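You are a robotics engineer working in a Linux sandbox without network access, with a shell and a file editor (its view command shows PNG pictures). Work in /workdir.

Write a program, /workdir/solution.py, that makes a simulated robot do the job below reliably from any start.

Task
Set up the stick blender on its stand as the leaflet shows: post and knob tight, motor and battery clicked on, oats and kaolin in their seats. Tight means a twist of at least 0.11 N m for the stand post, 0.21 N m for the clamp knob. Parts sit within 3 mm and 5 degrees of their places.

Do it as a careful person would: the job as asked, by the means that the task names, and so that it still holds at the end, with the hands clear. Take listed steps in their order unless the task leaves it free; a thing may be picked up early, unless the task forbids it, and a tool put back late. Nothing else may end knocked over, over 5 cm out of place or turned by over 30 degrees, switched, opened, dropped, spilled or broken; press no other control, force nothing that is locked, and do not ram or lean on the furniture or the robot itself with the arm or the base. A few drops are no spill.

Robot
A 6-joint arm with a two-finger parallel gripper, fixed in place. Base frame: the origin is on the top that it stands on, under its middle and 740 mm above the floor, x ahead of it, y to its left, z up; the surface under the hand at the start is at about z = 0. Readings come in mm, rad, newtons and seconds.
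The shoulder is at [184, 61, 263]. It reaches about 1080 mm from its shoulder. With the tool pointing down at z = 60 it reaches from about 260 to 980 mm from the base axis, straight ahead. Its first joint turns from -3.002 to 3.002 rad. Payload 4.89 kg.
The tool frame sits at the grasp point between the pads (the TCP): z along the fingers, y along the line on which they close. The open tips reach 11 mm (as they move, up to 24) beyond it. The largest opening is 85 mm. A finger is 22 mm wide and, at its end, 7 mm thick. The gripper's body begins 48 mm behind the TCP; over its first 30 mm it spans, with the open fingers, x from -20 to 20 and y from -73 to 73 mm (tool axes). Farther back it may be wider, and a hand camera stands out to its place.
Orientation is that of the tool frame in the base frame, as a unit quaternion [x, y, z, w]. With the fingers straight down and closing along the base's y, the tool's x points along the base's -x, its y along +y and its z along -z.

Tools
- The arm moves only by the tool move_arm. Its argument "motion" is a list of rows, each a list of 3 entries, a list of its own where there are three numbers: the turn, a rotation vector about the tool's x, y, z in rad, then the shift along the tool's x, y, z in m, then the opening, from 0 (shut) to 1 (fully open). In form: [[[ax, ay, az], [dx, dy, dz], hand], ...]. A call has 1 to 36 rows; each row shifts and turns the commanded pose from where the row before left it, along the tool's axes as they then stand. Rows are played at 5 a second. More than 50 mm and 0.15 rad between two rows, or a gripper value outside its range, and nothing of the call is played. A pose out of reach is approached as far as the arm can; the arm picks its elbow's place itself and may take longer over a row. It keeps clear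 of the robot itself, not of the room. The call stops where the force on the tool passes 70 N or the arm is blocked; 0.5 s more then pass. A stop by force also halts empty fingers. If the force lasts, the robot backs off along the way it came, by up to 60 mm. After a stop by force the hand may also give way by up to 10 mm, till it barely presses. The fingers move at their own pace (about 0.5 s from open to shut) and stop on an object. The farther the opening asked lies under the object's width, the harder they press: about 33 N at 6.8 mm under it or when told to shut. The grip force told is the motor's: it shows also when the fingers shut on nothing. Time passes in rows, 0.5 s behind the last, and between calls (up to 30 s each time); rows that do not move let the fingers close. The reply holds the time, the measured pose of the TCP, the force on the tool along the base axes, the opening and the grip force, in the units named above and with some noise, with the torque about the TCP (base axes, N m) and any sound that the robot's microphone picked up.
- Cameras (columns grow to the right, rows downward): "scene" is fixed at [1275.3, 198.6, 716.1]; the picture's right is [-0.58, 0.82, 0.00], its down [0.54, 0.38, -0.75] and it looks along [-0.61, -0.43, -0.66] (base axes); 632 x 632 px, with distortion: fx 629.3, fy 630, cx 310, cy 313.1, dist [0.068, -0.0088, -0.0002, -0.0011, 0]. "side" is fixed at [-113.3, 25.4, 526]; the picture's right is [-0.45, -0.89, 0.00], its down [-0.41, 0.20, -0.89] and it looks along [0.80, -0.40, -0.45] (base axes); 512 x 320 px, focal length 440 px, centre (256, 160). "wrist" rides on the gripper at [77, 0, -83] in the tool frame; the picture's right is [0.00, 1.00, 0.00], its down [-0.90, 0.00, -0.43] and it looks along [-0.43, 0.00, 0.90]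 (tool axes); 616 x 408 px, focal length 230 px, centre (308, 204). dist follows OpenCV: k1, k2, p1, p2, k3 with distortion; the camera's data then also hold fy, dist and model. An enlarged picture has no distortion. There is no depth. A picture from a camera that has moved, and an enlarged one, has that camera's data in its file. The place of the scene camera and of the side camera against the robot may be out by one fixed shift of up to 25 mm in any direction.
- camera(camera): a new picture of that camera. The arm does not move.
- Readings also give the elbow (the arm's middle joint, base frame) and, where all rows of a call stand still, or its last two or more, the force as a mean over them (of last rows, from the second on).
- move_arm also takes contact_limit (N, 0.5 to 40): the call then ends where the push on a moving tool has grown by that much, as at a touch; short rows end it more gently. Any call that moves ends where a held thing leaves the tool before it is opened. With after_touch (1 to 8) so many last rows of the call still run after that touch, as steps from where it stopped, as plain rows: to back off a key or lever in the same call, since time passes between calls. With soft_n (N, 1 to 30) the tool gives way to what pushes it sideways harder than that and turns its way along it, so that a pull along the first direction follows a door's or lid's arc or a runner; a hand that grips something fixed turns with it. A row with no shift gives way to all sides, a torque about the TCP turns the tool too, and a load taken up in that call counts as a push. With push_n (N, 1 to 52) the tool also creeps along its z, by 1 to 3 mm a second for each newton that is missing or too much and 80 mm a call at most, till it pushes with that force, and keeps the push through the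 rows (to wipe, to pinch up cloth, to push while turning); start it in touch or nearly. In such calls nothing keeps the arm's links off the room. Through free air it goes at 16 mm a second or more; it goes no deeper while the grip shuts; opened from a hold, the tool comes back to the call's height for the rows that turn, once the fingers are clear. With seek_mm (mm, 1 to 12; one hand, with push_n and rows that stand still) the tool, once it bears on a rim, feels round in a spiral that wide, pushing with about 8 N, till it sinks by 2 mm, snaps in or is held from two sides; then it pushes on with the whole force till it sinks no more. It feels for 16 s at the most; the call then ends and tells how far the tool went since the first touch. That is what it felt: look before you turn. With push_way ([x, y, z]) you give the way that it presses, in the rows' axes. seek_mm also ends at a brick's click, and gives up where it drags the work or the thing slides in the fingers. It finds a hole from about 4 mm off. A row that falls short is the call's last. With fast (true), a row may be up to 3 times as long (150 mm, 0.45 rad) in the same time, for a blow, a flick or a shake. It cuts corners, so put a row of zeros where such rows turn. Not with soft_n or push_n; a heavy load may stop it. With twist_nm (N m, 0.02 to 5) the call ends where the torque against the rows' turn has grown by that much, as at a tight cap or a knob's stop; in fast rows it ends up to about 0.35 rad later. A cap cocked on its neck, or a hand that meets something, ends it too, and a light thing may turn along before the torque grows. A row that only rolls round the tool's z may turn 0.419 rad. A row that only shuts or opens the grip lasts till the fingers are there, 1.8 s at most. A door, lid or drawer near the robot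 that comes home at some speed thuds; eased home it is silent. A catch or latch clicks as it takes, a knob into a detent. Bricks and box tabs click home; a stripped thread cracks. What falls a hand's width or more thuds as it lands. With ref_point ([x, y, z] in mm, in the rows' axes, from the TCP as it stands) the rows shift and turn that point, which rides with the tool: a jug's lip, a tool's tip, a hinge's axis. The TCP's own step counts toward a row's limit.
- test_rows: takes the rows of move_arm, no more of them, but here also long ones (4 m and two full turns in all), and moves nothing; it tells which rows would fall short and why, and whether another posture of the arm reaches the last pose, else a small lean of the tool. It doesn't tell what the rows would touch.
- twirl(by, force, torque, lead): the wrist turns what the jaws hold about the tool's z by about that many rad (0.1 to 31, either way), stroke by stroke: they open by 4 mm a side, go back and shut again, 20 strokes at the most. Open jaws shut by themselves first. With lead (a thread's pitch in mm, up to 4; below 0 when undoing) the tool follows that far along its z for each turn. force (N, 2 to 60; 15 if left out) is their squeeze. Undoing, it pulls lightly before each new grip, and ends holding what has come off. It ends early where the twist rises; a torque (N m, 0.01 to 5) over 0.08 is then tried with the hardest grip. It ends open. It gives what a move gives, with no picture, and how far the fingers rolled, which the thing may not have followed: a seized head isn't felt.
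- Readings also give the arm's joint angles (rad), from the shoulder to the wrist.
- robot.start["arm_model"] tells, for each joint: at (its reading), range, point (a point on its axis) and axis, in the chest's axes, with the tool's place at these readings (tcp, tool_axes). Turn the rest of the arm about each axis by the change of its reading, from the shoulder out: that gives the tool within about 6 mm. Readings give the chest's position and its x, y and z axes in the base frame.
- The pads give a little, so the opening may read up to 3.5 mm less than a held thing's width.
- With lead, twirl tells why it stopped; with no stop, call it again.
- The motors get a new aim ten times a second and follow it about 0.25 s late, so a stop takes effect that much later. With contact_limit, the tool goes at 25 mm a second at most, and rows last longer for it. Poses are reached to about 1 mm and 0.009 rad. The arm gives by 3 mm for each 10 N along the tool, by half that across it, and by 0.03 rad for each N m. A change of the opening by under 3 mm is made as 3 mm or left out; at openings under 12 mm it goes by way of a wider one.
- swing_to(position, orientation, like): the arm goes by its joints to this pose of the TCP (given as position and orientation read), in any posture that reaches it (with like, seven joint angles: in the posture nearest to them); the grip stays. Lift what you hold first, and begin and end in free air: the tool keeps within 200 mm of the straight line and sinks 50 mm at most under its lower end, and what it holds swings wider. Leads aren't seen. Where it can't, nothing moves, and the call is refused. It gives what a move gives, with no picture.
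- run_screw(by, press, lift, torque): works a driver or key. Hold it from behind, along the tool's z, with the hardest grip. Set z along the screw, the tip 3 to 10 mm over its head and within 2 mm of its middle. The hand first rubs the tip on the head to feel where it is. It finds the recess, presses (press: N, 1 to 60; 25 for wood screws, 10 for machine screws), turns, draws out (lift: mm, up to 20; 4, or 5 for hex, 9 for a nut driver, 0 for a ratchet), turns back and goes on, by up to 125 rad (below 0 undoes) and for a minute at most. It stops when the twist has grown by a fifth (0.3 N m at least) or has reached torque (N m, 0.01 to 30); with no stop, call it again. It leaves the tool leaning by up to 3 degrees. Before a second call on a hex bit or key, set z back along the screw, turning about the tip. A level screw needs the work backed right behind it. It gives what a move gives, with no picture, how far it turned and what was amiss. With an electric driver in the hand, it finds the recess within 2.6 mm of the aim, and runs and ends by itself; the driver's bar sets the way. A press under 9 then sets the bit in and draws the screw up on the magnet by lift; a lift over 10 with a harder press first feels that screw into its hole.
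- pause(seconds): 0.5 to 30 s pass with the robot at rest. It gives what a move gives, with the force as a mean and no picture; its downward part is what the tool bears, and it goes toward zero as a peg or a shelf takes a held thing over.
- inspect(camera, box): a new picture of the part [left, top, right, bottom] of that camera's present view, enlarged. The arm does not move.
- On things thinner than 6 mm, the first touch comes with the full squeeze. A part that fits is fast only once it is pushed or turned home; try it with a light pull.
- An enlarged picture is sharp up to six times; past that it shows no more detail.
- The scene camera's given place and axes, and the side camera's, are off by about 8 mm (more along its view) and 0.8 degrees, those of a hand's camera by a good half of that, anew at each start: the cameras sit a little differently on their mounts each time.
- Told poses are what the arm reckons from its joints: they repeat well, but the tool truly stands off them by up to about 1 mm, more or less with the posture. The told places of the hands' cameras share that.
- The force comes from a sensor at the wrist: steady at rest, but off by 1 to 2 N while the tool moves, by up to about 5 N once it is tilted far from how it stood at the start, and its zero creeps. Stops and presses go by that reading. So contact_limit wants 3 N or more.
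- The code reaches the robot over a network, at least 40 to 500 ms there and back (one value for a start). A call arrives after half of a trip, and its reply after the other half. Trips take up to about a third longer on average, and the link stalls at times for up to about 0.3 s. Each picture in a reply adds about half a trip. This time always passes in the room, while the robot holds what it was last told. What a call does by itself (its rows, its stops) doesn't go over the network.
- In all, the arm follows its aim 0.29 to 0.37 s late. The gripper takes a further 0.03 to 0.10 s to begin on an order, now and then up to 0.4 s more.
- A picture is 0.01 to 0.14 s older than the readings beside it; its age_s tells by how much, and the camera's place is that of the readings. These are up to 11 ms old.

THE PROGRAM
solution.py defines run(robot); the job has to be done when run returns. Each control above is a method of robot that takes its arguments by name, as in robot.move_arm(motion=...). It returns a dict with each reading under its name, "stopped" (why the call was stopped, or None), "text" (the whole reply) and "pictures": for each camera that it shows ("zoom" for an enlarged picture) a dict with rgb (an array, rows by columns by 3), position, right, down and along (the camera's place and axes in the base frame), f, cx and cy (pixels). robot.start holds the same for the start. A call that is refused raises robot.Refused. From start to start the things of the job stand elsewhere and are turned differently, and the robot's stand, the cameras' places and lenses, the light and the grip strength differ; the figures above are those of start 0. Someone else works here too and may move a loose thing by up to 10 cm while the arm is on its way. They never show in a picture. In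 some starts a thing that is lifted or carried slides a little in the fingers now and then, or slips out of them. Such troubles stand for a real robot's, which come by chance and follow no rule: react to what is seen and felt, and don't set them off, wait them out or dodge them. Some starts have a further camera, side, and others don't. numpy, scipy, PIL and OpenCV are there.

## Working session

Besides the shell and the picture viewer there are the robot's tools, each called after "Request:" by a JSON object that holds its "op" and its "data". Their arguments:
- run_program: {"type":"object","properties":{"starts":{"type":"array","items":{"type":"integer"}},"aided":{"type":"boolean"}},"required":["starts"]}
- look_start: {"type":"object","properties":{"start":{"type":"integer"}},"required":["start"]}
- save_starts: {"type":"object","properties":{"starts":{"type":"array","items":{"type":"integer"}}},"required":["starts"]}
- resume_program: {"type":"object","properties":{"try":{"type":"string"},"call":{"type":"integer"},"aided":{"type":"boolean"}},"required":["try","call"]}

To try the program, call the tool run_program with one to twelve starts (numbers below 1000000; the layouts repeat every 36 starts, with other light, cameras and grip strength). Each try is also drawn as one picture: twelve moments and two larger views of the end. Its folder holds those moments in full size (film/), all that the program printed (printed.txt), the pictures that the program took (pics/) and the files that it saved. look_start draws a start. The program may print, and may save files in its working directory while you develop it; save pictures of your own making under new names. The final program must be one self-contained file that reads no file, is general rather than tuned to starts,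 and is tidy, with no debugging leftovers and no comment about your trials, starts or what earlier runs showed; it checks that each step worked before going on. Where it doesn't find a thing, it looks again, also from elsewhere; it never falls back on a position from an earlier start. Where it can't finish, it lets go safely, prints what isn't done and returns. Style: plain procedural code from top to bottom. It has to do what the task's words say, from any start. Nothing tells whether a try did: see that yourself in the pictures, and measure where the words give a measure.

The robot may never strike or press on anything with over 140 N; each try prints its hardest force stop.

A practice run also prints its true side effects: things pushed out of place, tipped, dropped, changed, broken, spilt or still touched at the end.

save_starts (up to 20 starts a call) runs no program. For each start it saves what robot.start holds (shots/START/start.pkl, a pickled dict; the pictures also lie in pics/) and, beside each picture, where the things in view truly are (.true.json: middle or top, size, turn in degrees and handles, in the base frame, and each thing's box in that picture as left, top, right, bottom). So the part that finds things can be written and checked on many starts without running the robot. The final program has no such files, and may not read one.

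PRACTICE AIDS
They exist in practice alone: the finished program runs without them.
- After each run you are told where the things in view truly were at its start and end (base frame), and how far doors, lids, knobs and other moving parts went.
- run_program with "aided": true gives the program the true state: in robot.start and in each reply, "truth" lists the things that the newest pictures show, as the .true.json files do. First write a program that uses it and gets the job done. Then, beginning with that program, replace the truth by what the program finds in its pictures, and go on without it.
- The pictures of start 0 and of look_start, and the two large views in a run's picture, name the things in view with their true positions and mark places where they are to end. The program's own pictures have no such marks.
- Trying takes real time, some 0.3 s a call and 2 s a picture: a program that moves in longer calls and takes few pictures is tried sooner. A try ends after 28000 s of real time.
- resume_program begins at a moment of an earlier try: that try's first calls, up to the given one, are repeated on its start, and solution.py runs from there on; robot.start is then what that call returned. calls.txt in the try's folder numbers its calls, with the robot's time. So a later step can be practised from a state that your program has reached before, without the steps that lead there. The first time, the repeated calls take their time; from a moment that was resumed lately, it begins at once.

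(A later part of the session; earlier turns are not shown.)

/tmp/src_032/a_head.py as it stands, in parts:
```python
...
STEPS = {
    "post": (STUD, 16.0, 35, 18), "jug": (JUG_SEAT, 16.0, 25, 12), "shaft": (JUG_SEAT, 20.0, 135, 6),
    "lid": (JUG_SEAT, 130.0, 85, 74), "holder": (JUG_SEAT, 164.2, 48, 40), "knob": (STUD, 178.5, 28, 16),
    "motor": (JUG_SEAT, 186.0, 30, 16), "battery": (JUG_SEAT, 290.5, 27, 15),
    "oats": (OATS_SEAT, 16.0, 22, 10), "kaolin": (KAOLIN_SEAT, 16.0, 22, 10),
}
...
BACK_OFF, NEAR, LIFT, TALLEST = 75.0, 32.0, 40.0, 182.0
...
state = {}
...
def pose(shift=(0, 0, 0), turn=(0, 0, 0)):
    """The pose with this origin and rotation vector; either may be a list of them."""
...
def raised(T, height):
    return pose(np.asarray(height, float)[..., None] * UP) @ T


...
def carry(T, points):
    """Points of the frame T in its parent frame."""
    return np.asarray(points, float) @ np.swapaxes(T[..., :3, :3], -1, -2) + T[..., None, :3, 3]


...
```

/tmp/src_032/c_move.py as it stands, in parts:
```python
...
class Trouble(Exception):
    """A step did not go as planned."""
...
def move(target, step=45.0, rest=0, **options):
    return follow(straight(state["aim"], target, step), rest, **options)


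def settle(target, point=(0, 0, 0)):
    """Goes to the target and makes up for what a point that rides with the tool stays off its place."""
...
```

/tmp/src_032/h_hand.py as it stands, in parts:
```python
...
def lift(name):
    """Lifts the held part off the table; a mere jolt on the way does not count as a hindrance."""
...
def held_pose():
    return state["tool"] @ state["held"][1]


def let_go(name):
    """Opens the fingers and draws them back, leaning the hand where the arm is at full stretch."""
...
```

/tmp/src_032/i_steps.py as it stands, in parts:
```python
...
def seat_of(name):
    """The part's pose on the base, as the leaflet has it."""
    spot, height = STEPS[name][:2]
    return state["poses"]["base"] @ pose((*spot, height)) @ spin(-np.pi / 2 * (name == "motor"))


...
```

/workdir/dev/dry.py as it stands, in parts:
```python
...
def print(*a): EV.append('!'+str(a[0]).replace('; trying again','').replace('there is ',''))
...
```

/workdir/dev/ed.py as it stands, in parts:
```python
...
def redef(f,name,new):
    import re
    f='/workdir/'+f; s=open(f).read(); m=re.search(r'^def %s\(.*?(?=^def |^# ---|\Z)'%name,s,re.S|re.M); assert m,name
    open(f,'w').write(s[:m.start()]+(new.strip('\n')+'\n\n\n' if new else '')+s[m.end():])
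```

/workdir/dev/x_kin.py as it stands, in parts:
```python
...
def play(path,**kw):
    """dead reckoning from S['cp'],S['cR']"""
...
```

```bash
cd /workdir && cat src/f_find.py
```

```text
# ---------------------------------------------------------------- finding things by their colours

def blanked(tones, view, balls):
    """The tones with no number where the picture shows these balls."""
    covered = np.zeros(tones.shape[:2], np.uint8)
    rim = unit(grid(*[(-1, 0, 1)] * 3))
    for ball in balls[(balls[:, :3] - view["at"]) @ view["axes"][:, 2] > balls[:, 3]]:
        outline = np.clip(pixels(view, ball[:3] + ball[3] * rim), -9000, 9000)
        cv2.fillConvexPoly(covered, cv2.convexHull(np.int32(outline)), 1)
    return np.where(covered[..., None] > 0, np.float32(np.nan), tones)


def plain_tones(view):
    """Brightness, redness and yellowness."""
    logs = np.log(cv2.GaussianBlur(np.float32(view["rgb"]), (0, 0), 0.7) + 6)
    return np.stack([logs.mean(2), logs[..., 0] - logs[..., 1], logs[..., 1] - logs[..., 2]], -1)


def work_spot():
    """The spot on the table that the scene camera is aimed at."""
    scene = state["robot"].start["pictures"]["scene"]
    at, along = np.array(scene["position"]), np.array(scene["along"])
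    return at - along * at[2] / along[2]


def find_wood(views):
    """Notes the tones of the table's wood, which is the yellower half of what lies round the work spot."""
    spots = work_spot() + grid(np.arange(-200, 201, 8), np.arange(-200, 201, 8), [0])
    tones = np.vstack([sample(plain_tones(view), pixels(view, spots), np.nan)[~behind_fingers(view, spots)] for view in views])
    wood = np.median(tones[tones[:, 2] >= np.nanmedian(tones[:, 2])], 0)
    state["wood"] = np.median(tones[(np.abs(tones - wood) < (0.7, 0.05, 0.07)).all(1)], 0)


def tones_of(view):
    """The tones against the wood's, and the local contrast; not a number on the fingers."""
    tones = plain_tones(view) - state["wood"]
    wooden = (np.abs(tones[..., 1:]) < (0.05, 0.07)).all(-1)
    if wooden.mean() > 0.03:
        tones -= np.median(tones[wooden], 0)
    around = cv2.medianBlur(np.uint8(np.clip(128 + 80 * tones[..., 0], 0, 255)), 2 * int(view["f"] / 20) + 1)
    tones = np.dstack([tones, tones[..., 0] - (around - 128.0) / 80]).astype(np.float32)
    return blanked(tones, view, view["fingers"] + (0, 0, 0, 4))


def likeness(tones, colour):
    """How much the tones are of this colour, from 0 to 1."""
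    if colour == "odd":
        return 1 - likeness(tones, "wood") * np.exp(-(tones[..., 3] / 0.14) ** 2)
    if colour == "print":
        return np.minimum(np.abs(tones[..., 3]) / 0.2, 1)
    middle, spread = np.float32(COLOURS[colour])
    return np.exp(-0.5 * (((tones[..., :3] - middle) / spread) ** 4).sum(-1))


def behind_leaflets(view, points):
    covered = np.zeros(points.shape[:-1], bool)
    for T in state["leaflets"]:
        board = inverse(T @ LEAFLET_BOARD)
        eye, local = carry(board, [view["at"]])[0], points @ board[:3, :3].T + board[:3, 3]
        share = local[..., 2] / (local[..., 2] - eye[2] + 1e-9)
        crossing = local[..., :2] + share[..., None] * (eye[:2] - local[..., :2])
        covered |= (share > 0) & (share < 1) & (np.abs(crossing) < LEAFLET_HALF + 4).all(-1)
    return covered


def chart_of(views, low, high, step):
    """A map of the table between two corners, whose layers are filled in when they are asked for."""
    for view in views:
        if "tones" not in view:
            view["tones"] = tones_of(view)
    cells = np.stack(np.meshgrid(np.arange(low[0], high[0], step), np.arange(low[1], high[1], step)), -1)
    return {"views": views, "cells": cells, "step": step, "layers": {}}


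def layer(chart, height, colour):
    """For each cell, the share of the pictures that show this colour at this height over it; and their number."""
    height = 8 * round(height / 8)
    if (height, colour) not in chart["layers"]:
        points = np.dstack([chart["cells"], np.full(chart["cells"].shape[:2], height)])
        total, count = np.zeros(points.shape[:2], np.float32), np.zeros(points.shape[:2], np.uint8)
        for view in chart["views"]:
            shares = likeness(sample(view["tones"], pixels(view, points), np.nan), colour)
            seen = np.isfinite(shares) & ~behind_leaflets(view, points)
            total += np.where(seen, shares, 0)
            count += seen
        chart["layers"][height, colour] = total / (count + np.float32(0.3)), count
    return chart["layers"][height, colour]


def colour_spots(name, T):
    """Where a thing at the pose T shows which colour: x, y, z, colour and weight, which is below 0 for 'not'."""
    spots = []
    if name == "leaflet":
        for x in np.linspace(-195, 195, 9):
            spots += [(x, -16, 0, "wood", 0.05), (x, 4, 8, "wood", -0.05)]
            for z in (32, 96, 160, 224):
                spots += [(x, z / np.tan(LEAFLET_SLOPE), z, colour, weight)
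                          for colour, weight in (("white", 0.02), ("print", 0.03), ("wood", -0.02))]
        return spots + [(x, y, z, "wood", 0.05) for x in (-228, 228) for y, z in ((4, 0), (16, 32))]
    if upright(T):
        for middle, radius, height, colour, weight in TOP_COLOURS[name]:
            ring = radius * np.exp(2j * np.pi * np.arange(8 if radius else 1) / 8)
            spots += [(*carry(T, [(middle[0] + k.real, middle[1] + k.imag, height)])[0], colour, weight / len(ring)) for k in ring]
        return spots
    outline, across = np.array(OUTLINES[name], float), unit(np.cross(UP, T[:3, 2]))
    for height, colour in SIDE_COLOURS[name]:
        middle = carry(T, [(0, 0, height)])[0]
        radius, share = np.interp(height, outline[:, 1], outline[:, 0]), 1 / len(SIDE_COLOURS[name])
        spots += [(*middle + radius / 2 * (side * across + UP), colour, share / 3) for side in (-1, 0, 1)]
        spots += [(*middle + side * (radius + 11) * across, colour, -share / 2.2) for side in (-1, 1)]
    for height, (_, colour) in ((-12, SIDE_COLOURS[name][0]), (HEIGHTS[name] + 12, SIDE_COLOURS[name][-1])):
        spots.append((*carry(T, [(0, 0, height)])[0], colour, -0.1))
    return spots


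def candidates(chart, name, rest, allowed, count, angles=None):
    """The poses of a thing resting on the table that its colours speak for most, each with its score."""
    spots = colour_spots(name, rest)
    if angles is None:
        angles = np.radians(np.arange(0, 360, 7.5)) if name in ("base", "holder") or not upright(rest) else np.zeros(1)
    rows, columns = allowed.shape
    pad = int(300 / chart["step"])
    layers = {}
    for _, _, z, colour, weight in spots:
        if (z, colour, weight > 0) not in layers:
            share, seen = layer(chart, z, colour)
            layers[z, colour, weight > 0] = np.pad(share + np.float32(0.6 * (weight < 0) * (seen == 0)), pad)
    best, best_angle = np.full(allowed.shape, -1.0), np.zeros(allowed.shape)
    for angle in angles:
        score = np.zeros(allowed.shape, np.float32)
        for x, y, z, colour, weight in spots:
            at = (x + 1j * y) * np.exp(1j * angle) / chart["step"]
            column, row = pad + round(at.real), pad + round(at.imag)
            score += np.float32(weight) * layers[z, colour, weight > 0][row:row + rows, column:column + columns]
        best_angle[score > best] = angle
        best = np.maximum(best, score)
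    best[~allowed] = -1
    found = []
    for _ in range(count):
        cell = np.unravel_index(best.argmax(), best.shape)
        if best[cell] > 0.12:
            found.append((best[cell], pose((*chart["cells"][cell], 0), (0, 0, best_angle[cell])) @ rest))
        best[np.linalg.norm(chart["cells"] - chart["cells"][cell], axis=2) < (400 if name == "leaflet" else 30)] = -1
    return found


def find_table(views):
    """Notes the table's top as a pose, with x across it, and half its size."""
    chart = chart_of(views, (-1300, -1300), (1300, 1300), 5.0)
    share, count = layer(chart, 0, "wood")
    wood = cv2.morphologyEx(np.uint8(share > 0.45), cv2.MORPH_OPEN, np.ones((3, 3)))
    labels, sizes = cv2.connectedComponentsWithStats(cv2.dilate(wood, np.ones((7, 7))))[1:3]
    wood[labels != 1 + sizes[1:, cv2.CC_STAT_AREA].argmax()] = 0
    rim = chart["cells"][(wood > 0) & (cv2.dilate(np.uint8((wood == 0) & (count > 0)), np.ones((3, 3))) > 0)]
    angles = np.radians(np.arange(0, 180, 0.25))
    lines = [np.convolve(np.bincount(np.int32((rim @ (np.cos(a), np.sin(a)) + 2000) / 2)), np.ones(4)).max() for a in angles]
    frame = min(spin(angles[np.argmax(lines)] + np.array([0, np.pi / 2])), key=lambda T: np.std(chart["cells"][wood > 0] @ T[:2, 0]))
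    local = chart["cells"][wood > 0] @ frame[:2, :2]
    low, high = np.percentile(local, (0.15, 99.85), axis=0)
    state["table"] = frame @ pose((*(low + high) / 2, 0)), (high - low) / 2 + 2


def inside_table(points):
    """How far these points lie within the table's edges."""
    T, half = state["table"]
    return (half - np.abs((points[..., :2] - T[:2, 3]) @ T[:2, :2])).min(-1)


def in_reach(points):
    off = points[..., :2] - SHOULDER[:2]
    return (np.linalg.norm(off, axis=-1) < 1200) & (np.abs(np.arctan2(off[..., 1], off[..., 0])) < 2.1)


def table_chart(views, step):
    T, half = state["table"]
    corners = carry(T, grid((-half[0], half[0]), (-half[1], half[1]), [0]))[:, :2]
    return chart_of(views, np.maximum(corners.min(0) - 60, (-600, -1300)), np.minimum(corners.max(0) + 60, 1300), step)


def leaflet_boxes(T):
    """Boxes round a leaflet's board, its prop and the sheet that they stand on."""
    return [box(T @ LEAFLET_BOARD @ pose((0, 0, -8)), (*(2 * LEAFLET_HALF + 10), 24)), box(T @ pose((0, 130, 72)), (270, 116, 144)),
            box(T @ pose((0, 95, 0)), (2 * LEAFLET_HALF[0], 190, 6))]


def map_room(views):
    """Notes the table, the leaflets that stand along one side of it and the wall behind them."""
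    state["leaflets"], state["fixtures"] = [], []
    find_table(views)
    table, half = state["table"]
    chart = table_chart(views, 8.0)
    search = grid(np.arange(-32, 33, 8), np.arange(-16, 17, 8), [0], [0], [0], (-0.05, 0, 0.05))
    back = np.sign(table[:3, 0] @ (table[:3, 3] - SHOULDER)) * table[:3, 0]
    angles = np.arctan2(back[1], back[0]) - np.pi / 2 + np.radians(np.arange(-15, 16, 5))
    allowed = (inside_table(chart["cells"]) > 20) & ((chart["cells"] - table[:2, 3]) @ back[:2] > 0)
    found = [T for score, T in candidates(chart, "leaflet", np.eye(4), allowed, 3, angles) if score > 0.6]
    state["leaflets"] = [fit("leaflet", T, views, T, (20, 20, 0, 0, 0, 0.1), search, blur=8.0)[0] for T in found]
    for T in state["leaflets"]:
        state["fixtures"] += leaflet_boxes(T)
    state["fixtures"].append(box(pose((half[0] + 96) * back + 500 * UP) @ table, (200, 6000, 3000)))


def find_clutter(views):
    """Notes what else stands on the table near the parts."""
    balls = np.vstack([part_balls(name, T) for name, T in state["poses"].items() if name != "base"]) + (0, 0, 0, 8)
    chart = table_chart([dict(view, tones=blanked(view["tones"], view, balls)) for view in views], 5.0)
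    state["clutter"] = []
    cells = np.dstack([chart["cells"], np.full(chart["cells"].shape[:2], 12.0)])
    solid = (inside_table(cells) > 25) & (distance(cells, room()) > 20)
    solid &= np.min([np.linalg.norm(cells - T[:3, 3], axis=2) for T in state["poses"].values()], 0) < 260
    tops = np.zeros(solid.shape)
    for height in (8, 24, 48, 80, 120, 160):
        share, seen = layer(chart, height, "odd")
        solid &= (share > 0.62) & (seen >= 2)
        tops[cv2.morphologyEx(np.uint8(solid), cv2.MORPH_OPEN, np.ones((2, 2))) > 0] = 1.3 * height + 16
    while tops.any():
        cell = np.unravel_index(tops.argmax(), tops.shape)
        group = (tops > 0) & (np.linalg.norm(cells - cells[cell], axis=2) < 36)
        middle, radius = cv2.minEnclosingCircle(np.float32(cells[group][:, :2]))
        state["clutter"].append((np.r_[middle, tops[cell] / 2], UP, radius + 6, tops[cell] / 2))
        tops[group] = 0


# ---------------------------------------------------------------- looking for the parts

def overlook(height=480.0):
    """Wide pictures of the table from high up, round the work spot."""
    middle, views = bearing_of(work_spot()), []
    for side, tilt, away in ((0.5, 0.65, 470), (0.25, 0.2, 490), (0, 0.75, 500), (-0.25, 0.2, 490), (-0.5, 0.65, 470),
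                             (-0.95, 0.45, 390)):
        short, roll = grid(np.arange(0, 0.9, 0.1), (np.pi, 3.0, 2.8, 2.6, -3.0, -2.8, -2.6)).T
        bearing = middle + side + short
        spots = SHOULDER * (1, 1, 0) + np.c_[away * np.cos(bearing), away * np.sin(bearing), height + 0 * bearing]
        goals = pose(spots) @ facing(bearing - short / 2, tilt, roll)
        usable = clearance(goals, tool_balls(FULL_OPENING), room()) > 15
        if usable.any() and travel(goals[usable.argmax()], rest=3, insist=False):
            views.append(look())
    return views


def go_to_see(name, T, away, others=(), toward=None, steep=0.8):
    """Takes the camera to about this far from a thing, with a free view and from another side than the other views.

    toward is the side to look from, steep the sine of the angle at which to look down.
    """
    points = corners_of(name, T)
    middle = (points.min(0) + points.max(0)) / 2
    swing, tilt, roll, more = grid(np.radians(np.arange(-135, 181, 45)), (0.0, 0.35, 0.7), np.radians(np.arange(-135, 181, 45)),
                                   (0, 90, 200)).T
    keep = (tilt > 0) | (swing == 0)
    turns = spin(bearing_of(middle) + swing[keep]) @ pose(turn=(np.pi - tilt[keep, None]) * (0, 1, 0)) @ spin(roll[keep])
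    goals = pose(middle) @ turns @ pose((20, 0, 83) - (away + more[keep, None]) * UP)
    goals = np.concatenate([[state["tool"]], goals])
    gaps = clearance(goals, loaded_balls(FULL_OPENING), room())
    gaps[0] = 50
    goals = goals[gaps > 20]
    eyes = carry(goals, [CAMERA_AT])[:, 0]
    rays = points[::7, None] + np.linspace(0.03, 0.9, 16)[:, None] * (eyes[:, None, None] - points[::7, None])
    covered = (distance(rays, near(room(without=(name, "base", "unknown")), points, 300)) < 0).any(2).mean(1)
    local = carry(inverse(goals), points)
    ahead = local[..., 2] - CAMERA_AT[2]
    aside = (np.abs(local[..., 1]) > np.where(local[..., 0] > 77 - 0.62 * ahead, 0.9, 0.36) * ahead) | (
        local[..., 0] > 77 + 0.22 * ahead) | (local[..., 0] < 77 - 1.1 * ahead)
    cost = 8 * covered + 8 * aside.mean(1) + np.abs(np.linalg.norm(eyes - middle, axis=1) - away) / 130
    cost += 0.4 * np.abs(joints_for(goals)[0] - joints_for(state["tool"])[0]).max(1) + 0.6 * (np.arange(len(goals)) > 0)
    cost += 4 * np.maximum(np.abs(unit(eyes - middle)[:, 2] - steep) - 0.2, 0)
    if toward is not None:
        cost += 6 * (1 - unit((eyes - middle) * (1, 1, 0)) @ toward)
    for view in others:
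        cost += 8 * np.maximum(0.55 - np.linalg.norm(unit(eyes - middle) - unit(view["at"] - middle), axis=1), 0)
    for best in np.argsort(cost)[:5]:
        if best == 0 or travel(goals[best], rest=3, insist=False):
            break
    open_wide()


def colour_score(name, T, view):
    """How well one picture bears out the colours of a part at the pose T."""
    spots = colour_spots(name, T)
    tones = sample(tones_of(view), pixels(view, np.array([spot[:3] for spot in spots])), np.nan)
    return sum(weight * np.nan_to_num(likeness(tone, colour), nan=0.4) for tone, (*_, colour, weight) in zip(tones, spots))


def on_table(name, T, views, leeway):
    """Fits a part that rests on the table, within leeway mm of the pose T."""
    middle = carry(T, [(0, 0, MIDDLES.get(name, 0))])[0]
    turns = name in ("jug", "holder", "base") or not upright(T)
    steps = np.linspace(-leeway, leeway, 9)
    search = grid(steps, steps, [0], [0], [0], np.linspace(-1, 1, 5) * leeway / 80 if turns else [0])
    return fit(name, T, views, pose(middle), (leeway, leeway, 0, 0, 0, turns * leeway / 60), search, blur=max(leeway / 4, 1.5))


def overlap(name, T):
    """How deep the part at the pose T would stick in other things."""
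    balls, (boxes, cylinders) = part_balls(name, T), room(without=(name, "unknown"))
    return (balls[:, 3] - distance(balls[:, :3], (boxes, cylinders[len(state["clutter"]):]))).max()


def best_near(name, T, view):
    """Fits the part at the guess T and in the other poses that show much the same colours; the best pose and its share."""
    middle = pose(carry(T, [(0, 0, HEIGHTS[name] / 2)])[0])
    guesses = [T]
    if name == "jug":
        steps = np.arange(-20, 21, 5)
        search = grid(steps, steps, [0], [0], [0], np.radians(np.arange(-30, 30, 7.5)))
        results = [fit(name, middle @ spin(turn) @ inverse(middle) @ T @ spin(roll), [view], middle, (20, 20, 0, 0, 0, 0.5), search, 4.0)
                   for turn, roll in grid(np.radians(np.arange(0, 360, 60)), [0] if upright(T) else JUG_ROLLS)]
        guesses = [max(results, key=lambda result: result[1])[0]]
    elif not upright(T) and HEIGHTS[name] > 100:
        guesses = [middle @ spin(turn) @ inverse(middle) @ pose(shift * unit(T[:3, 2] * (1, 1, 0))) @ T
                   for turn in (0, np.pi) for shift in range(-60, 61, 20)]
    return max((on_table(name, guess, [view], 12) for guess in guesses), key=lambda result: result[1])


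def confirm(name, T):
    """Looks closely at a place where the part seems to be; gives how sure that is, and its pose."""
    long = not upright(T) and HEIGHTS[name] > 100
    go_to_see(name, T, 340)
    view = look(corners_of(name, T), 75 if name == "jug" or long else 35)
    T, share = best_near(name, T, view)
    if long:
        view = look(corners_of(name, T), 20)
        T, share = on_table(name, T, [view], 6)
    colours = colour_score(name, T, view)
    return min(share / (0.3 if name == "jug" else 0.42), colours / 0.3) - max(overlap(name, T) - 8, 0) / 15, T


def guesses_on(chart, name, fallen):
    """The poses on the chart where the part may be, each with its score, the likeliest first."""
    cells = np.dstack([chart["cells"], np.full(chart["cells"].shape[:2], 14.0)])
    allowed = (inside_table(cells) > 0) & in_reach(cells)
    others = [piece for other, T in state["poses"].items() if other not in (name, "base") for piece in cylinders_of(other, T)]
    allowed[allowed] = distance(cells[allowed], (room(without=(name, "unknown"))[0], others)) > 8
    rests = [np.eye(4)] + [lying(name) for _ in range(name in SIDE_COLOURS and (fallen or name in ("post", "motor")))]
    found = [(score - np.clip(overlap(name, T) - 8, 0, 30) / 100, T) for rest in rests
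             for score, T in candidates(chart, name, rest, allowed, 3)]
    return sorted(found, key=lambda guess: -guess[0])


def pick_out(name, chart, fallen):
    """Finds the part on the chart and notes its pose; True if it is there."""
    found, best = guesses_on(chart, name, fallen), (1.0, None)
    for score, T in found[:5]:
        if score > max(0.2, 0.45 * found[0][0]) and best[0] < 1.3:
            best = max(best, confirm(name, T), key=lambda result: result[0])
            if best[1] is None:
                closer = guesses_on(chart_of([look()], T[:2, 3] - 170, T[:2, 3] + 170, 3.0), name, fallen)
                best = max([best] + [confirm(name, T) for score, T in closer[:1] if score > 0.35], key=lambda result: result[0])
    if best[1] is not None:
        state["poses"][name] = best[1]
    return best[1] is not None


def at_seat(name):
    """Looks for a part that may have come to rest on or just over its seat, and notes its pose; True if it is there."""
    seat, views = seat_of(name), []
    state["poses"][name] = raised(seat, 8)
    for _ in range(3):
        go_to_see(name, seat, 280, views)
        views.append(look(corners_of(name, seat), 25))
    del state["poses"][name]
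    steps, turns = np.linspace(-1, 1, 5), name in ("jug", "holder")
    pivot = seat @ pose((0, 0, HEIGHTS[name] / 2 * (name != "holder")))
    search = grid(8 * steps, 8 * steps, np.arange(0, 21, 4), 0.16 * steps[::2], 0.16 * steps[::2], 0.15 * steps[::2] if turns else [0])
    T, share = max(fit(name, seat, views, pivot, (6, 6, 10, 0.08, 0.08, 0.15 * turns), search, blur=3.0),
                   fit(name, seat, views, pivot, (2, 2, 2, 0.015, 0.015, 0.06 * turns), blur=1.5), key=lambda result: result[1])
    if share > (0.3 if name == "jug" else 0.42):
        state["poses"][name] = T
    return name in state["poses"]


def sweep(name):
    """Wide pictures from over each patch of the table round the work spot."""
    T, half = state["table"]
    spots = carry(T, grid((-half[0] / 2, half[0] / 2), np.arange(130 - half[1], half[1], (2 * half[1] - 261) / 5), [0]))
    views = []
    for spot in sorted(spots[in_reach(spots) & (np.linalg.norm(spots - work_spot(), axis=1) < 750)], key=bearing_of):
        go_to_see(name, pose(spot), 430, steep=1.1)
        views.append(look())
    return views


def search_for(name):
    """Looks for a part that is not where it was: first round that place, then all over the table."""
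    last = state["poses"].pop(name, None)
    state["unknown"] = True
    try:
        if last is not None:
            last, views = pose(last[:3, 3] * (1, 1, 0)), []
            if np.linalg.norm(last[:2, 3] - seat_of(name)[:2, 3]) < 45 and at_seat(name):
                return
            for _ in range(3):
                go_to_see(name, last, 430, views)
                views.append(look())
            if pick_out(name, chart_of(views, last[:2, 3] - 330, last[:2, 3] + 330, 3.0), True):
                return
        if pick_out(name, table_chart(sweep(name), 4.0), True) or pick_out(name, table_chart(overlook(420), 4.0), True):
            return
    finally:
        state["unknown"] = False
    raise Trouble(f"the {name} is not to be found")


def find_base(height):
    """Maps the room from this height and measures the base and the hand camera; gives the pictures, or None."""
    state["poses"].clear()
    views = overlook(height)
    find_wood(views)
    map_room(views)
    chart = table_chart(views, 4.0)
    for _, T in candidates(chart, "base", np.eye(4), inside_table(chart["cells"]) > 40, 1):
        state["poses"]["base"] = on_table("base", T, views, 16)[0]
    return [corrected(view) for view in views] if state["leaflets"] and state["poses"] and measure_base() else None


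def survey():
    """Finds the table, the leaflets, the base and all parts."""
    move(aloft(state["tool"], 430, 560))
    views = find_base(480) or find_base(420) or find_base(540)
    if not views:
        raise Trouble("the base or its leaflet is not to be found")
    map_room(views)
    chart = table_chart(views, 4.0)
    missing = [name for name in ("lid", "jug", "knob", "oats", "kaolin", "motor", "holder", "battery", "shaft", "post")
               if not pick_out(name, chart, False)]
    for name in missing:
        search_for(name)
    find_clutter(views)
    state["unknown"] = False
```

```bash
cd /workdir && cat dev/ed.py && python3 - <<'EOF'
exec(open('/workdir/dev/ed.py').read())
redef('c_move.py','settle','''def settle(target, point=(0, 0, 0)):
    """Goes to the target and makes up for what a point that rides with the tool stays off its place, beyond the joints' play."""
    move(target, rest=2)
    for _ in range(3):
        off = (carry(target, [point]) - carry(state["tool"], [point]))[0]
        off -= np.clip(off, -0.25, 0.25)
        if np.linalg.norm(off) < 0.2:
            return
        if np.linalg.norm(off) > 5:
            raise Trouble("the arm does not get to its aim")
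        move(pose(off) @ state["aim"], rest=2)
''')
redef('h_hand.py','lift','''def lift(name):
    """Lifts the held part off the table, or clear of its seat; a mere jolt on the way does not count as a hindrance."""
    start, load = state["aim"], np.array(state["reply"]["force"])
    seated = np.linalg.norm((held_pose() - seat_of(name))[:2, 3]) < 30
    for _ in range(3):
        if move(raised(start, max(LIFT, seated * STEPS[name][2])), 5.0, rest=2, contact_limit=9):
            return
        if np.linalg.norm(state["reply"]["force"] - load) > 6:
            break
    move(start, 3.0, contact_limit=15)
    let_go(name)
    raise Trouble(f"the {name} does not come up")
''')
EOF
diff -r /tmp/src_032 src; cat src/d_edges.py src/e_see.py
```

```text
def sub(f,a,b,n=1):
    f='/workdir/'+f; s=open(f).read(); assert s.count(a)>=1,(f,a); open(f,'w').write(s.replace(a,b,n))
def redef(f,name,new):
    import re
    f='/workdir/'+f; s=open(f).read(); m=re.search(r'^def %s\(.*?(?=^def |^# ---|\Z)'%name,s,re.S|re.M); assert m,name
    open(f,'w').write(s[:m.start()]+(new.strip('\n')+'\n\n\n' if new else '')+s[m.end():])
# ---------------------------------------------------------------- the lines that a part shows

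def circle(middle, radius, height):
    """Points on a level circle, their tangents and the outward directions."""
    count = int(np.clip(radius * 2, 16, 90))
    angle = np.arange(count) * 2 * np.pi / count
    out = np.stack([np.cos(angle), np.sin(angle), 0 * angle], 1)
    return np.r_[middle, height] + radius * out, np.cross(UP, out), out


def stroke(start, end, step=4.0):
    start, end = np.asarray(start, float), np.asarray(end, float)
    count = int(np.clip(np.linalg.norm(end - start) / step, 1, 24))
    share = (np.arange(count)[:, None] + 0.5) / count
    return start + share * (end - start), np.tile(unit(end - start), (count, 1))


def flanks(low, high, eye):
    """The two lines along which the eye grazes the cone between two (radius, height) pairs."""
    slope = (high[0] - low[0]) / (high[1] - low[1])
    share = (low[0] + slope * (eye[2] - low[1])) / max(np.hypot(eye[0], eye[1]), 1e-6)
    lines = []
    if abs(share) < 0.97:
        for side in (-1, 1):
            angle = np.arctan2(eye[1], eye[0]) + side * np.arccos(share)
            out = np.array([np.cos(angle), np.sin(angle), 0])
            lines.append(stroke(low[0] * out + low[1] * UP, high[0] * out + high[1] * UP, 3.0))
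    return lines


def turned_lines(name, eye):
    outline = np.array(OUTLINES[name], float)
    lines = [circle((0, 0), radius, height)[:2] for radius, height, shows in outline if shows]
    for low, high in zip(outline, outline[1:]):
        if high[1] - low[1] > 3:
            lines += flanks(low, high, eye)
    points, tangents = (np.concatenate(x) for x in zip(*lines))
    rays = points[:, None] + unit(eye - points)[:, None] * np.geomspace(1, 170, 22)[:, None]
    girth = np.interp(rays[..., 2], outline[:, 1] + np.arange(len(outline)) * 1e-3, outline[:, 0], 0, 0)
    seen = (np.hypot(rays[..., 0], rays[..., 1]) > girth - 0.15).all(1)
    return points[seen], tangents[seen]


def ring_lines(middle, outer, lip, bore, bottom, top, eye):
    """A ring with a chamfered bore, seen from above."""
    lines = [circle(middle, outer, top)[:2], circle(middle, lip, top)[:2]]
    points, tangents, out = circle(middle, outer, bottom)
    near = (unit(eye - points) * out).sum(1) > 0.15
    lines.append((points[near], tangents[near]))
    points, tangents, out = circle(middle, bore, bottom)
    ray = eye - points
    leaves = points + ray * ((top - bottom) / ray[:, 2:])
    far = ((ray * out).sum(1) < 0) & (np.linalg.norm(leaves[:, :2] - middle, axis=1) < bore)
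    return lines + [(points[far], tangents[far])]


def base_lines(eye):
    lines = ring_lines(JUG_SEAT, 50.1, 46.6, 43.7, PLATE_TOP, RING_TOP, eye)
    for seat in (OATS_SEAT, KAOLIN_SEAT):
        lines += ring_lines(seat, 30.1, 26.6, 24.2, PLATE_TOP, RING_TOP, eye)[:2]
    (x, y), edge = PLATE_HALF, PLATE_TOP - 0.6
    for side in (-1, 1):
        lines.append(stroke((14 - x, side * y, edge), (x - 14, side * y, edge)))
        lines.append(stroke((side * x, 14 - y, edge), (side * x, y - 14, edge)))
    return tuple(np.concatenate(x) for x in zip(*lines))


def holder_lines(eye):
    lines = ring_lines((0, 0), 26.0, 20.7, 18.4, 0, HOLDER_HEIGHT, eye)
    lines += ring_lines((0, HOLDER_SPAN), 15.2, 9.3, 7.6, 0, HOLDER_HEIGHT, eye)
    points, tangents = (np.concatenate(x) for x in zip(*lines))
    free = (np.abs(points[:, 0]) > 10) | (points[:, 1] < 23) | (points[:, 1] > 74.5)
    lines = [(points[free], tangents[free])]
    for x in (-9, 9):
        height = HOLDER_HEIGHT if (eye[0] - x) * x < 0 else 0
        lines.append(stroke((x, 27, height), (x, 70, height), 2.5))
    return tuple(np.concatenate(x) for x in zip(*lines))


def tube_lines(points, tangents, radius, eye):
    across = radius * unit(np.cross(tangents, eye - points))
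    return [(points - across, tangents), (points + across, tangents)]


def jug_rim():
    angle = np.radians(np.arange(97.5, -1, -7.5))
    half = np.vstack([SPOUT, JUG_RIM * np.c_[np.cos(angle), np.sin(angle)]])
    rim = np.vstack([half, half[-2:0:-1] * (1, -1)])
    return np.c_[rim, np.full(len(rim), JUG_HEIGHT)]


def jug_lines(eye):
    rim = jug_rim()
    before, after, further = (np.roll(rim, k, 0) for k in (1, -1, -2))
    lines = tube_lines(np.vstack([rim, (9 * (rim + after) - before - further) / 16]),
                       unit(np.vstack([after - before, after - rim])), 1.0, eye)
    for start, end in zip(HANDLE, HANDLE[1:]):
        lines += tube_lines(*stroke(start, end, 3.0), 4.6, eye)
    lines.append(circle((0, 0), JUG_FOOT, 3.0)[:2])
    lines += [line for line in flanks((JUG_FOOT, 0), (JUG_RIM + 0.4, JUG_HEIGHT), eye) if line[0][0, 0] > -15]
    return tuple(np.concatenate(x) for x in zip(*lines))


def leaflet_lines(eye):
    corners = carry(LEAFLET_BOARD, np.c_[LEAFLET_HALF * [(-1, -1), (1, -1), (1, 1), (-1, 1)], np.zeros(4)])
    return tuple(np.concatenate(x) for x in zip(*map(stroke, corners, np.roll(corners, 1, 0))))


def lines_of(name, eye):
    """Points on the lines that the part shows to an eye in its frame, and their tangents."""
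    special = {"base": base_lines, "holder": holder_lines, "jug": jug_lines, "leaflet": leaflet_lines}
    return special[name](eye) if name in special else turned_lines(name, eye)


# ---------------------------------------------------------------- fitting those lines to pictures

def pixels(view, points):
    local = (points - view["at"]) @ view["axes"]
    return view["f"] * local[..., :2] / np.maximum(local[..., 2:], 1.0) + view["middle"]


def sample(image, uv, outside=0.0):
    flat = np.clip(uv.reshape(-1, 2), -10, 5000).astype(np.float32)
    padded = np.pad(flat, ((0, -len(flat) % 512), (0, 0))).reshape(-1, 512, 2)
    values = cv2.remap(image, padded, None, cv2.INTER_LINEAR, borderValue=(outside,) * 4)
    return values.reshape(-1, *image.shape[2:])[:len(flat)].reshape(uv.shape[:-1] + image.shape[2:])


def in_picture(view, uv, border=4):
    height, width = view["lab"].shape[:2]
    return (uv > border).all(-1) & (uv[..., 0] < width - border) & (uv[..., 1] < height - border)


def normals(view, points, tangents):
    along = unit(pixels(view, points + 0.1 * tangents) - pixels(view, points))
    return np.stack([-along[..., 1], along[..., 0]], -1)


def zoom_at(view, points):
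    """Pixels for each mm."""
    return view["f"] / max(np.median((points - view["at"]) @ view["axes"][:, 2]), 30.0)


def nearest_edges(view, points, tangents, reach):
    """For each point the edge that the picture shows across its line, and how clear that is (0 to 1)."""
    uv, across, scale = pixels(view, points), normals(view, points, tangents), zoom_at(view, points)
    span = max(reach * scale, 1.5)
    step = max(0.5, span / 16)
    offsets = np.arange(-np.ceil(span / step) - 2, np.ceil(span / step) + 3) * step
    line = uv[:, None] + offsets[:, None] * across[:, None]
    along = across[:, None, ::-1] * (1, -1)
    colours = np.mean([sample(view["lab"], line + k * along) for k in (-3, -1.5, 0, 1.5, 3)], 0)
    slope = np.linalg.norm(colours[:, 2:] - colours[:, :-2], axis=2) / (2 * step)
    before, middle, after = slope[:, :-2], slope[:, 1:-1], slope[:, 2:]
    clear = np.where((middle >= before) & (middle > after), middle ** 2 / (middle ** 2 + view["grain"] ** 2), 0)
    pick = (clear * middle ** 0.3 * np.exp(-(offsets[2:-2] / span) ** 2)).argmax(1)[:, None]
    before, middle, after, clear = (np.take_along_axis(x, pick, 1)[:, 0] for x in (before, middle, after, clear))
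    found = offsets[2:-2][pick[:, 0]] + step * np.clip(
        0.5 * (before - after) / np.minimum(before - 2 * middle + after, -1e-6), -1, 1)
    return uv + found[:, None] * across, across / scale, clear


def edge_scores(view, points, tangents, poses, blur):
    """How well the picture bears out the lines at each of many poses, with a leeway of blur mm."""
    placed = carry(poses, points)
    sigma = max(0.5 * blur * zoom_at(view, placed[len(poses) // 2]), 0.7)
    smooth = cv2.GaussianBlur(view["lab"], (0, 0), sigma)
    uv = pixels(view, placed)
    across = normals(view, placed, tangents @ np.swapaxes(poses[:, :3, :3], 1, 2))
    slope = np.linalg.norm(sample(smooth, uv + sigma * across) - sample(smooth, uv - sigma * across), axis=-1)
    return (in_picture(view, uv, sigma + 2) * slope / (slope + 6.0)).sum(1)


def visible_lines(name, T, view):
    points, tangents = lines_of(name, carry(inverse(T), [view["at"]])[0])
    placed = carry(T, points)
    keep = in_picture(view, pixels(view, placed)) & ~hidden(view, placed, name)
    return points[keep], tangents[keep]


def jug_turned(T, views):
    """The jug's pose T, turned about its axis to where spout and handle fit best."""
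    turns = np.arange(-0.3, 0.301, 0.01)
    score = -15 * turns ** 2
    for view in views:
        points, tangents = visible_lines("jug", T, view)
        outer = np.hypot(points[:, 0], points[:, 1]) > JUG_RIM + 4
        if outer.sum() > 20:
            score += edge_scores(view, points[outer], tangents[outer], T @ spin(turns), 1.2)
    return T @ spin(turns[score.argmax()])


def fit(name, T, views, pivot, spread, search=None, blur=2.0):
    """The pose near T at which the part fits the pictures best, and the share of its lines found there.

    The pose may shift and turn in the frame pivot by about spread (x, y, z and the three turns).
    search lists such changes to be tried first.
    """
    spread = np.asarray(spread, float)
    free = spread > 0
    part = inverse(pivot) @ T

    def placed(change):
        return pivot @ pose(change[..., :3], change[..., 3:]) @ part

    def misfit(values, matches):
        trial = np.zeros(6)
        trial[free] = values
        T = placed(trial)
        gaps = [((pixels(view, carry(T, points)) - uv) * across).sum(1) * clear
                for view, points, uv, across, clear in matches]
        return np.concatenate(gaps + [np.repeat(0.08 * values / spread[free], 12)])

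    starts = [(np.zeros(6), min(blur, 1.2) if search is not None else blur)]
    if search is not None:
        score = np.zeros(len(search))
        for view in views:
            points, tangents = visible_lines(name, T, view)
            thin = max(1, len(points) // 160)
            if len(points) > 10:
                score += thin * edge_scores(view, points[::thin], tangents[::thin], placed(search), blur)
        marks = carry(placed(search), [(0, 0, 0), (0, 0, HEIGHTS[name]), (HEIGHTS[name] / 2, 0, 0)])
        for _ in range(3):
            best = score.argmax()
            starts.append((search[best].copy(), blur))
            score[np.linalg.norm(marks - marks[best], axis=2).max(1) < 2.2 * blur] = -1
    results = [(0.0, 0.0, T)]
    for change, leeway in starts:
        for reach in (1.5 * leeway, leeway, 1.2, 0.8):
            matches = []
            for view in views:
                points, tangents = visible_lines(name, placed(change), view)
                if len(points) > 10:
                    now = placed(change)
                    matches.append((view, points) + nearest_edges(view, carry(now, points), tangents @ now[:3, :3].T, reach))
            if not matches:
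                break
            change[free] = least_squares(misfit, change[free], loss="cauchy", f_scale=0.3 * reach, args=(matches,),
                                         x_scale=np.array([1, 1, 1, 0.01, 0.01, 0.01])[free], max_nfev=6).x
        else:
            found = []
            for view, points, uv, across, clear in matches:
                gap = ((pixels(view, carry(placed(change), points)) - uv) * across).sum(1)
                found.append(clear * np.exp(-(gap / (0.45 + 0.5 * np.linalg.norm(across[0]))) ** 2))
            found = np.concatenate(found)
            share = found.sum() / (len(found) + 15)
            results.append((share - 0.004 * np.sum((change[free] / spread[free]) ** 2) ** 0.5, share, placed(change)))
    _, share, T = max(results, key=lambda result: result[0])
    if name == "jug" and search is not None:
        return fit(name, jug_turned(T, views), views, pivot, spread, blur=1.0)
    return T, share


# ---------------------------------------------------------------- pictures

def corrected(view):
    """The view with the hand camera's measured seat put in for the told one."""
    seat = state["seat"]
    at = view["told_at"] - state["told_shift"][:3] + view["told_axes"] @ seat[:3]
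    return dict(view, at=at, axes=view["told_axes"] @ pose(turn=seat[3:])[:3, :3])


def as_view(picture):
    axes = Rotation.from_matrix(np.stack([picture["right"], picture["down"], picture["along"]], 1)).as_matrix()
    lab = cv2.GaussianBlur(cv2.cvtColor(np.float32(picture["rgb"]) / 255, cv2.COLOR_RGB2Lab), (0, 0), 0.8)
    grain = np.median(np.linalg.norm(lab[:, 2:] - lab[:, :-2], axis=2)) / 2
    at = np.array(picture["position"], float)
    return {"rgb": np.asarray(picture["rgb"]), "lab": lab, "grain": 0.35 + 1.6 * grain, "f": picture["f"],
            "middle": np.array([picture["cx"], picture["cy"]]) - 0.5, "at": at, "axes": axes, "told_at": at, "told_axes": axes,
            "fingers": np.zeros((0, 4))}


def look(points=None, margin=12.0):
    """A picture of the hand camera; with points, enlarged to the part that shows them."""
    robot, tool = state["robot"], state["tool"]
    picture = None
    if points is not None:
        whole = state["robot"].start["pictures"]["wrist"]
        size = np.array(np.shape(whole["rgb"])[1::-1], float)
        guess = {"at": carry(tool, [CAMERA_AT])[0], "axes": tool[:3, :3] @ CAMERA_AXES, "f": whole["f"], "middle": size / 2}
        uv = np.clip(pixels(guess, points), 0, size)
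        half = (np.ptp(uv, axis=0) / 2 + margin * zoom_at(guess, points) + 4)
        half = size / 2 * np.clip((half / (size / 2)).max(), 1 / 6, 1)
        middle = np.clip((uv.min(0) + uv.max(0)) / 2, half, size - half)
        if half[0] < 0.45 * size[0]:
            picture = robot.inspect(camera="wrist", box=[int(k) for k in np.r_[middle - half, middle + half]])["pictures"]["zoom"]
    if picture is None:
        picture = robot.camera(camera="wrist")["pictures"]["wrist"]
    view = as_view(picture)
    turned = view["axes"] @ CAMERA_AXES.T
    view["shift"] = view["at"] - turned @ CAMERA_AT - tool[:3, 3]
    shift = np.c_[np.eye(3), turned] @ state["told_shift"]
    view["tool"] = pose(view["at"] - shift - turned @ CAMERA_AT, Rotation.from_matrix(turned).as_rotvec())
    balls = tool_balls(state["reply"]["grip_width"])
    balls = balls[(balls[:, 2] > -80) & (balls[:, 0] < 30)]
    view["fingers"] = np.c_[carry(view["tool"], balls[:, :3]), balls[:, 3]]
    view["held"] = state["held"] and (state["held"][0], view["tool"] @ state["held"][1])
    return corrected(view)


def behind_fingers(view, points):
    ray = unit(points - view["at"])
    off = view["fingers"][:, :3] - view["at"]
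    along = ray @ off.T
    miss = (off ** 2).sum(1) - along ** 2
    nearer = along < np.linalg.norm(points - view["at"], axis=-1, keepdims=True) + 2
    return ((miss < (view["fingers"][:, 3] + 1) ** 2) & nearer).any(-1)


def hidden(view, points, name):
    """Which points of the named part lie behind the fingers or behind another thing."""
    boxes, cylinders = room(without=(name, "jug", "base", "unknown"))
    cylinders = cylinders[len(state["clutter"]):]
    if view.get("held") and view["held"][0] not in (name, "jug"):
        cylinders += cylinders_of(*view["held"])
    reach = np.linalg.norm(view["at"] - points, axis=1, keepdims=True)
    along = np.minimum(np.arange(3, 240, 8.0), reach - 5)
    if view.get("held") and view["held"][0] != name:
        along = np.hstack([along, np.maximum(reach - np.arange(60, 300, 8.0), 3)])
    rays = points[:, None] + unit(view["at"] - points)[:, None] * along[..., None]
    return (distance(rays, (boxes, cylinders)) < -0.5).any(1) | behind_fingers(view, points)


def corners_of(name, T):
    """Points that span the part."""
    if name == "base":
        return carry(T, grid((-PLATE_HALF[0], PLATE_HALF[0]), (-PLATE_HALF[1], PLATE_HALF[1]), (PLATE_TOP,)))
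    return carry(T, np.vstack([circle((x, y), radius, z)[0][::4] for x, y, radius, *ends in HULLS[name] for z in ends]))


def facing(bearing, tilt=0.0, roll=0.0):
    """The tool's turn with the camera on the near side, leaning by tilt toward the bearing and rolled."""
    return spin(bearing) @ pose(turn=(0, np.pi - tilt, 0)) @ spin(roll)


def bearing_of(point):
    return np.arctan2(point[1] - SHOULDER[1], point[0] - SHOULDER[0])


def base_edges(view, leeway):
    """The view, points on the base's lines and the edges that it shows for them; None if the base doesn't fit."""
    base, steps = state["poses"]["base"], np.linspace(-1, 1, 5)
    across = np.arange(-leeway, leeway + 1, 3.0)
    T, _ = fit("base", base, [view], base, (10, 10, 10, 0, 0, 0.1),
               grid(across, across, 0.8 * leeway * steps, [0], [0], leeway / 300 * steps), blur=3.5)
    T, share = fit("base", T, [view], T, (5, 5, 6, 0.01, 0.01, 0.02), blur=3.0)
    points, tangents = visible_lines("base", T, view)
    return (view, points) + nearest_edges(view, carry(T, points), tangents @ T[:3, :3].T, 0.8) if share > 0.55 else None


def calibrate(views):
    """Measures the hand camera's seat, and the base, from pictures of the base taken from several sides."""

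    def misfit(values, bound):
        state["seat"] = values[3:9]
        T = base @ pose((*values[:2], 0), (0, 0, values[2]))
        errors = [values[3:9] / (4, 4, 4, 0.008, 0.008, 0.008), values[9:] / 0.3]
        for (view, points, uv, across, clear), stray in zip(matches, values[9:].reshape(-1, 3)):
            gaps = ((pixels(corrected(view), carry(T, points) + stray) - uv) * across).sum(1) * clear
            errors.append(bound * np.arctan(gaps / bound) * 30 / np.sqrt(len(points)))
        return np.concatenate(errors)

    if len(views) < 5:
        return False
    # The camera's told place stands off the tool's by a shift in the base frame and another in the tool frame.
    turns = np.vstack([np.c_[np.eye(3), view["tool"][:3, :3]] for view in views])
    state["told_shift"] = np.linalg.lstsq(turns, np.concatenate([view["shift"] for view in views]), rcond=0.03)[0]
    for leeway, needed in ((21, 3), (6, 5)):
        base = state["poses"]["base"]
        matches = [match for match in (base_edges(corrected(view), leeway) for view in views) if match]
        if len(matches) < needed:
            return False
        values = np.r_[0, 0, 0, state["seat"], np.zeros(3 * len(matches))]
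        for bound in (20.0, 0.6):
            values = least_squares(misfit, values, x_scale="jac", args=(bound,), max_nfev=12).x
        state["seat"] = values[3:9]
        state["poses"]["base"] = base @ pose((*values[:2], 0), (0, 0, values[2]))
    return np.abs(values[9:]).max() < 2.5


def measure_base():
    """Looks at the base from many sides."""
    middle = state["poses"]["base"][:3, 3]
    views = []
    for roll, pitch, sway, ahead, aside, away in (
            (2.7, 0, 0, 20, -100, 260), (2.7, -0.5, 0, 0, 0, 260), (1.4, 0, 0, 20, 0, 230), (1.4, 0.5, 0, 0, 0, 260),
            (0, 0, 0, 40, -130, 270), (0, 0, 0.5, 0, 0, 240), (0, 0.5, 0, 0, 0, 240), (0, 0, -0.5, 0, 0, 240),
            (0, 0, 0, 40, 130, 270), (-1.5, 0.4, 0, 0, 0, 260), (-1.5, 0, 0, -20, 0, 340)):
        for more in (0, 40, 90):
            goal = pose(middle) @ facing(bearing_of(middle), 0, roll) @ pose(turn=(sway, pitch, 0))
            goal = aloft(goal @ pose((ahead, aside, -away - more)), 0, 2000)
            if clearance(goal[None], tool_balls(FULL_OPENING), room())[0] > 22 and travel(goal, rest=3, insist=False):
                views.append(look(corners_of("base", state["poses"]["base"])))
                break
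    return calibrate(views)

Traceback (most recent call last):
  File "<stdin>", line 2, in <module>
  File "<string>", line 5, in redef
FileNotFoundError: [Errno 2] No such file or directory: '/workdir/c_move.py'
```

```bash
cd /workdir && python3 - <<'EOF'
exec(open('/workdir/dev/ed.py').read())
redef('src/c_move.py','settle','''def settle(target, point=(0, 0, 0)):
    """Goes to the target and makes up for what a point that rides with the tool stays off, beyond the joints' play."""
    move(target, rest=2)
    for _ in range(3):
        off = (carry(target, [point]) - carry(state["tool"], [point]))[0]
        off -= np.clip(off, -0.25, 0.25)
        if np.linalg.norm(off) < 0.2:
            return
        if np.linalg.norm(off) > 5:
            raise Trouble("the arm does not get to its aim")
        move(pose(off) @ state["aim"], rest=2)
''')
redef('src/h_hand.py','lift','''def lift(name):
    """Lifts the held part off the table, or clear of its seat; a mere jolt on the way does not count as a hindrance."""
    start, load = state["aim"], np.array(state["reply"]["force"])
    seated = np.linalg.norm((held_pose() - seat_of(name))[:2, 3]) < 30
    for _ in range(3):
        if move(raised(start, max(LIFT, seated * STEPS[name][2])), 5.0, rest=2, contact_limit=9):
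            return
        if np.linalg.norm(state["reply"]["force"] - load) > 6:
            break
    move(start, 3.0, contact_limit=15)
    let_go(name)
    raise Trouble(f"the {name} does not come up")
''')
EOF
dev/build.sh; awk 'length>120' solution.py | wc -l;  awk 'length>125' solution.py | wc -l; awk 'length>130 {print FILENAME":"FNR": "length}' src/*.py | tr '\n' ' '; python3 -m pyflakes solution.py 2>&1 | head; python3 - <<'EOF'
import ast,re,collections
s=open('/workdir/solution.py').read(); t=ast.parse(s)
names=[]
for n in t.body:
    if isinstance(n,(ast.FunctionDef,ast.ClassDef)): names.append(n.name)
    elif isinstance(n,ast.Assign): names+=[x.id for tg in n.targets for x in ast.walk(tg) if isinstance(x,ast.Name)]
    elif isinstance(n,(ast.Import,ast.ImportFrom)): names+=[a.asname or a.name for a in n.names]
loads=collections.Counter(x.id for x in ast.walk(t) if isinstance(x,ast.Name) and isinstance(x.ctx,ast.Load))
print('unused',[n for n in names if not loads[n]])
for f in ast.walk(t):
    if isinstance(f,ast.FunctionDef):
        st={x.id for x in ast.walk(f) if isinstance(x,ast.Name) and isinstance(x.ctx,ast.Store)}|{a.arg for a in f.args.args}
        ld={x.id for x in ast.walk(f) if isinstance(x,ast.Name) and isinstance(x.ctx,ast.Load)}
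        if st-ld-{'_'}: print(f.name,'unused locals',st-ld-{'_'})
        sh=st&set(names)
        if sh: print(f.name,'shadows',sh)
print('nodoc',[f.name for f in t.body if isinstance(f,ast.FunctionDef) and not ast.get_docstring(f) and f.end_lineno-f.lineno>5])
print(collections.Counter(re.findall(r'state\["(\w+)"\]',s)))
EOF
grep -n "HEIGHTS\[" src/*.py | grep -v GRIP_H | cut -c1-170
```

```text
66
41
src/a_head.py:67: 135 src/f_find.py:103: 131 src/f_find.py:157: 133 src/f_find.py:182: 132 src/f_find.py:306: 137 src/f_find.py:364: 135 src/g_plan.py:36: 135 src/g_plan.py:59: 132 src/g_plan.py:71: 146 src/g_plan.py:78: 136 src/g_plan.py:126: 133 src/g_plan.py:183: 131 src/h_hand.py:23: 138 src/h_hand.py:25: 132 src/h_hand.py:46: 139 src/i_steps.py:62: 135 
python3.13: No module named pyflakes
unused ['functools', 'wrap', 'run']
ring_lines shadows {'near'}
leaflet_lines unused locals {'eye'}
nodoc ['tool_at', 'turned_lines', 'base_lines', 'holder_lines', 'jug_lines', 'as_view', 'behind_fingers', 'behind_leaflets', 'do_step', 'run']
Counter({'poses': 58, 'tool': 35, 'held': 29, 'aim': 22, 'reply': 11, 'robot': 7, 'clutter': 6, 'leaflets': 6, 'done': 6, 'fastened': 6, 'table': 5, 'fixtures': 4, 'unknown': 4, 'opening': 4, 'seat': 4, 'told_shift': 3, 'wood': 2})
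src/d_edges.py:222:        marks = carry(placed(search), [(0, 0, 0), (0, 0, HEIGHTS[name]), (HEIGHTS[name] / 2, 0, 0)])
src/f_find.py:111:    for height, (_, colour) in ((-12, SIDE_COLOURS[name][0]), (HEIGHTS[name] + 12, SIDE_COLOURS[name][-1])):
src/f_find.py:301:    middle = pose(carry(T, [(0, 0, HEIGHTS[name] / 2)])[0])
src/f_find.py:309:    elif not upright(T) and HEIGHTS[name] > 100:
src/f_find.py:317:    long = not upright(T) and HEIGHTS[name] > 100
src/f_find.py:363:    pivot = seat @ pose((0, 0, HEIGHTS[name] / 2 * (name != "holder")))
src/h_hand.py:15:    sight = unit(view["at"] - carry(best, [HEIGHTS[name] / 2 * UP])[0])
src/h_hand.py:25:            doubt = 0.003 * np.linalg.norm(carry(change, [(0, 0, HEIGHTS[name] / 2)]) - HEIGHTS[name] / 2 * UP) + 0.3 * lean(change)
src/i_steps.py:62:    T, share = fit(name, T, views, T @ pose((0, 0, HEIGHTS[name] / 2 * (name != "holder"))), (2, 2, 2, leaning, leaning, 0.06 * turns),
src/i_steps.py:72:    middle = np.array([0, 0, HEIGHTS[name] / 2 * (name != "holder")])
src/i_steps.py:184:    tips = pose(place[:3, 3] + HEIGHTS[name] * UP) @ pose(turn=turn_of(state["tool"])) @ pose((0, 0, -tip_reach(0)))
```

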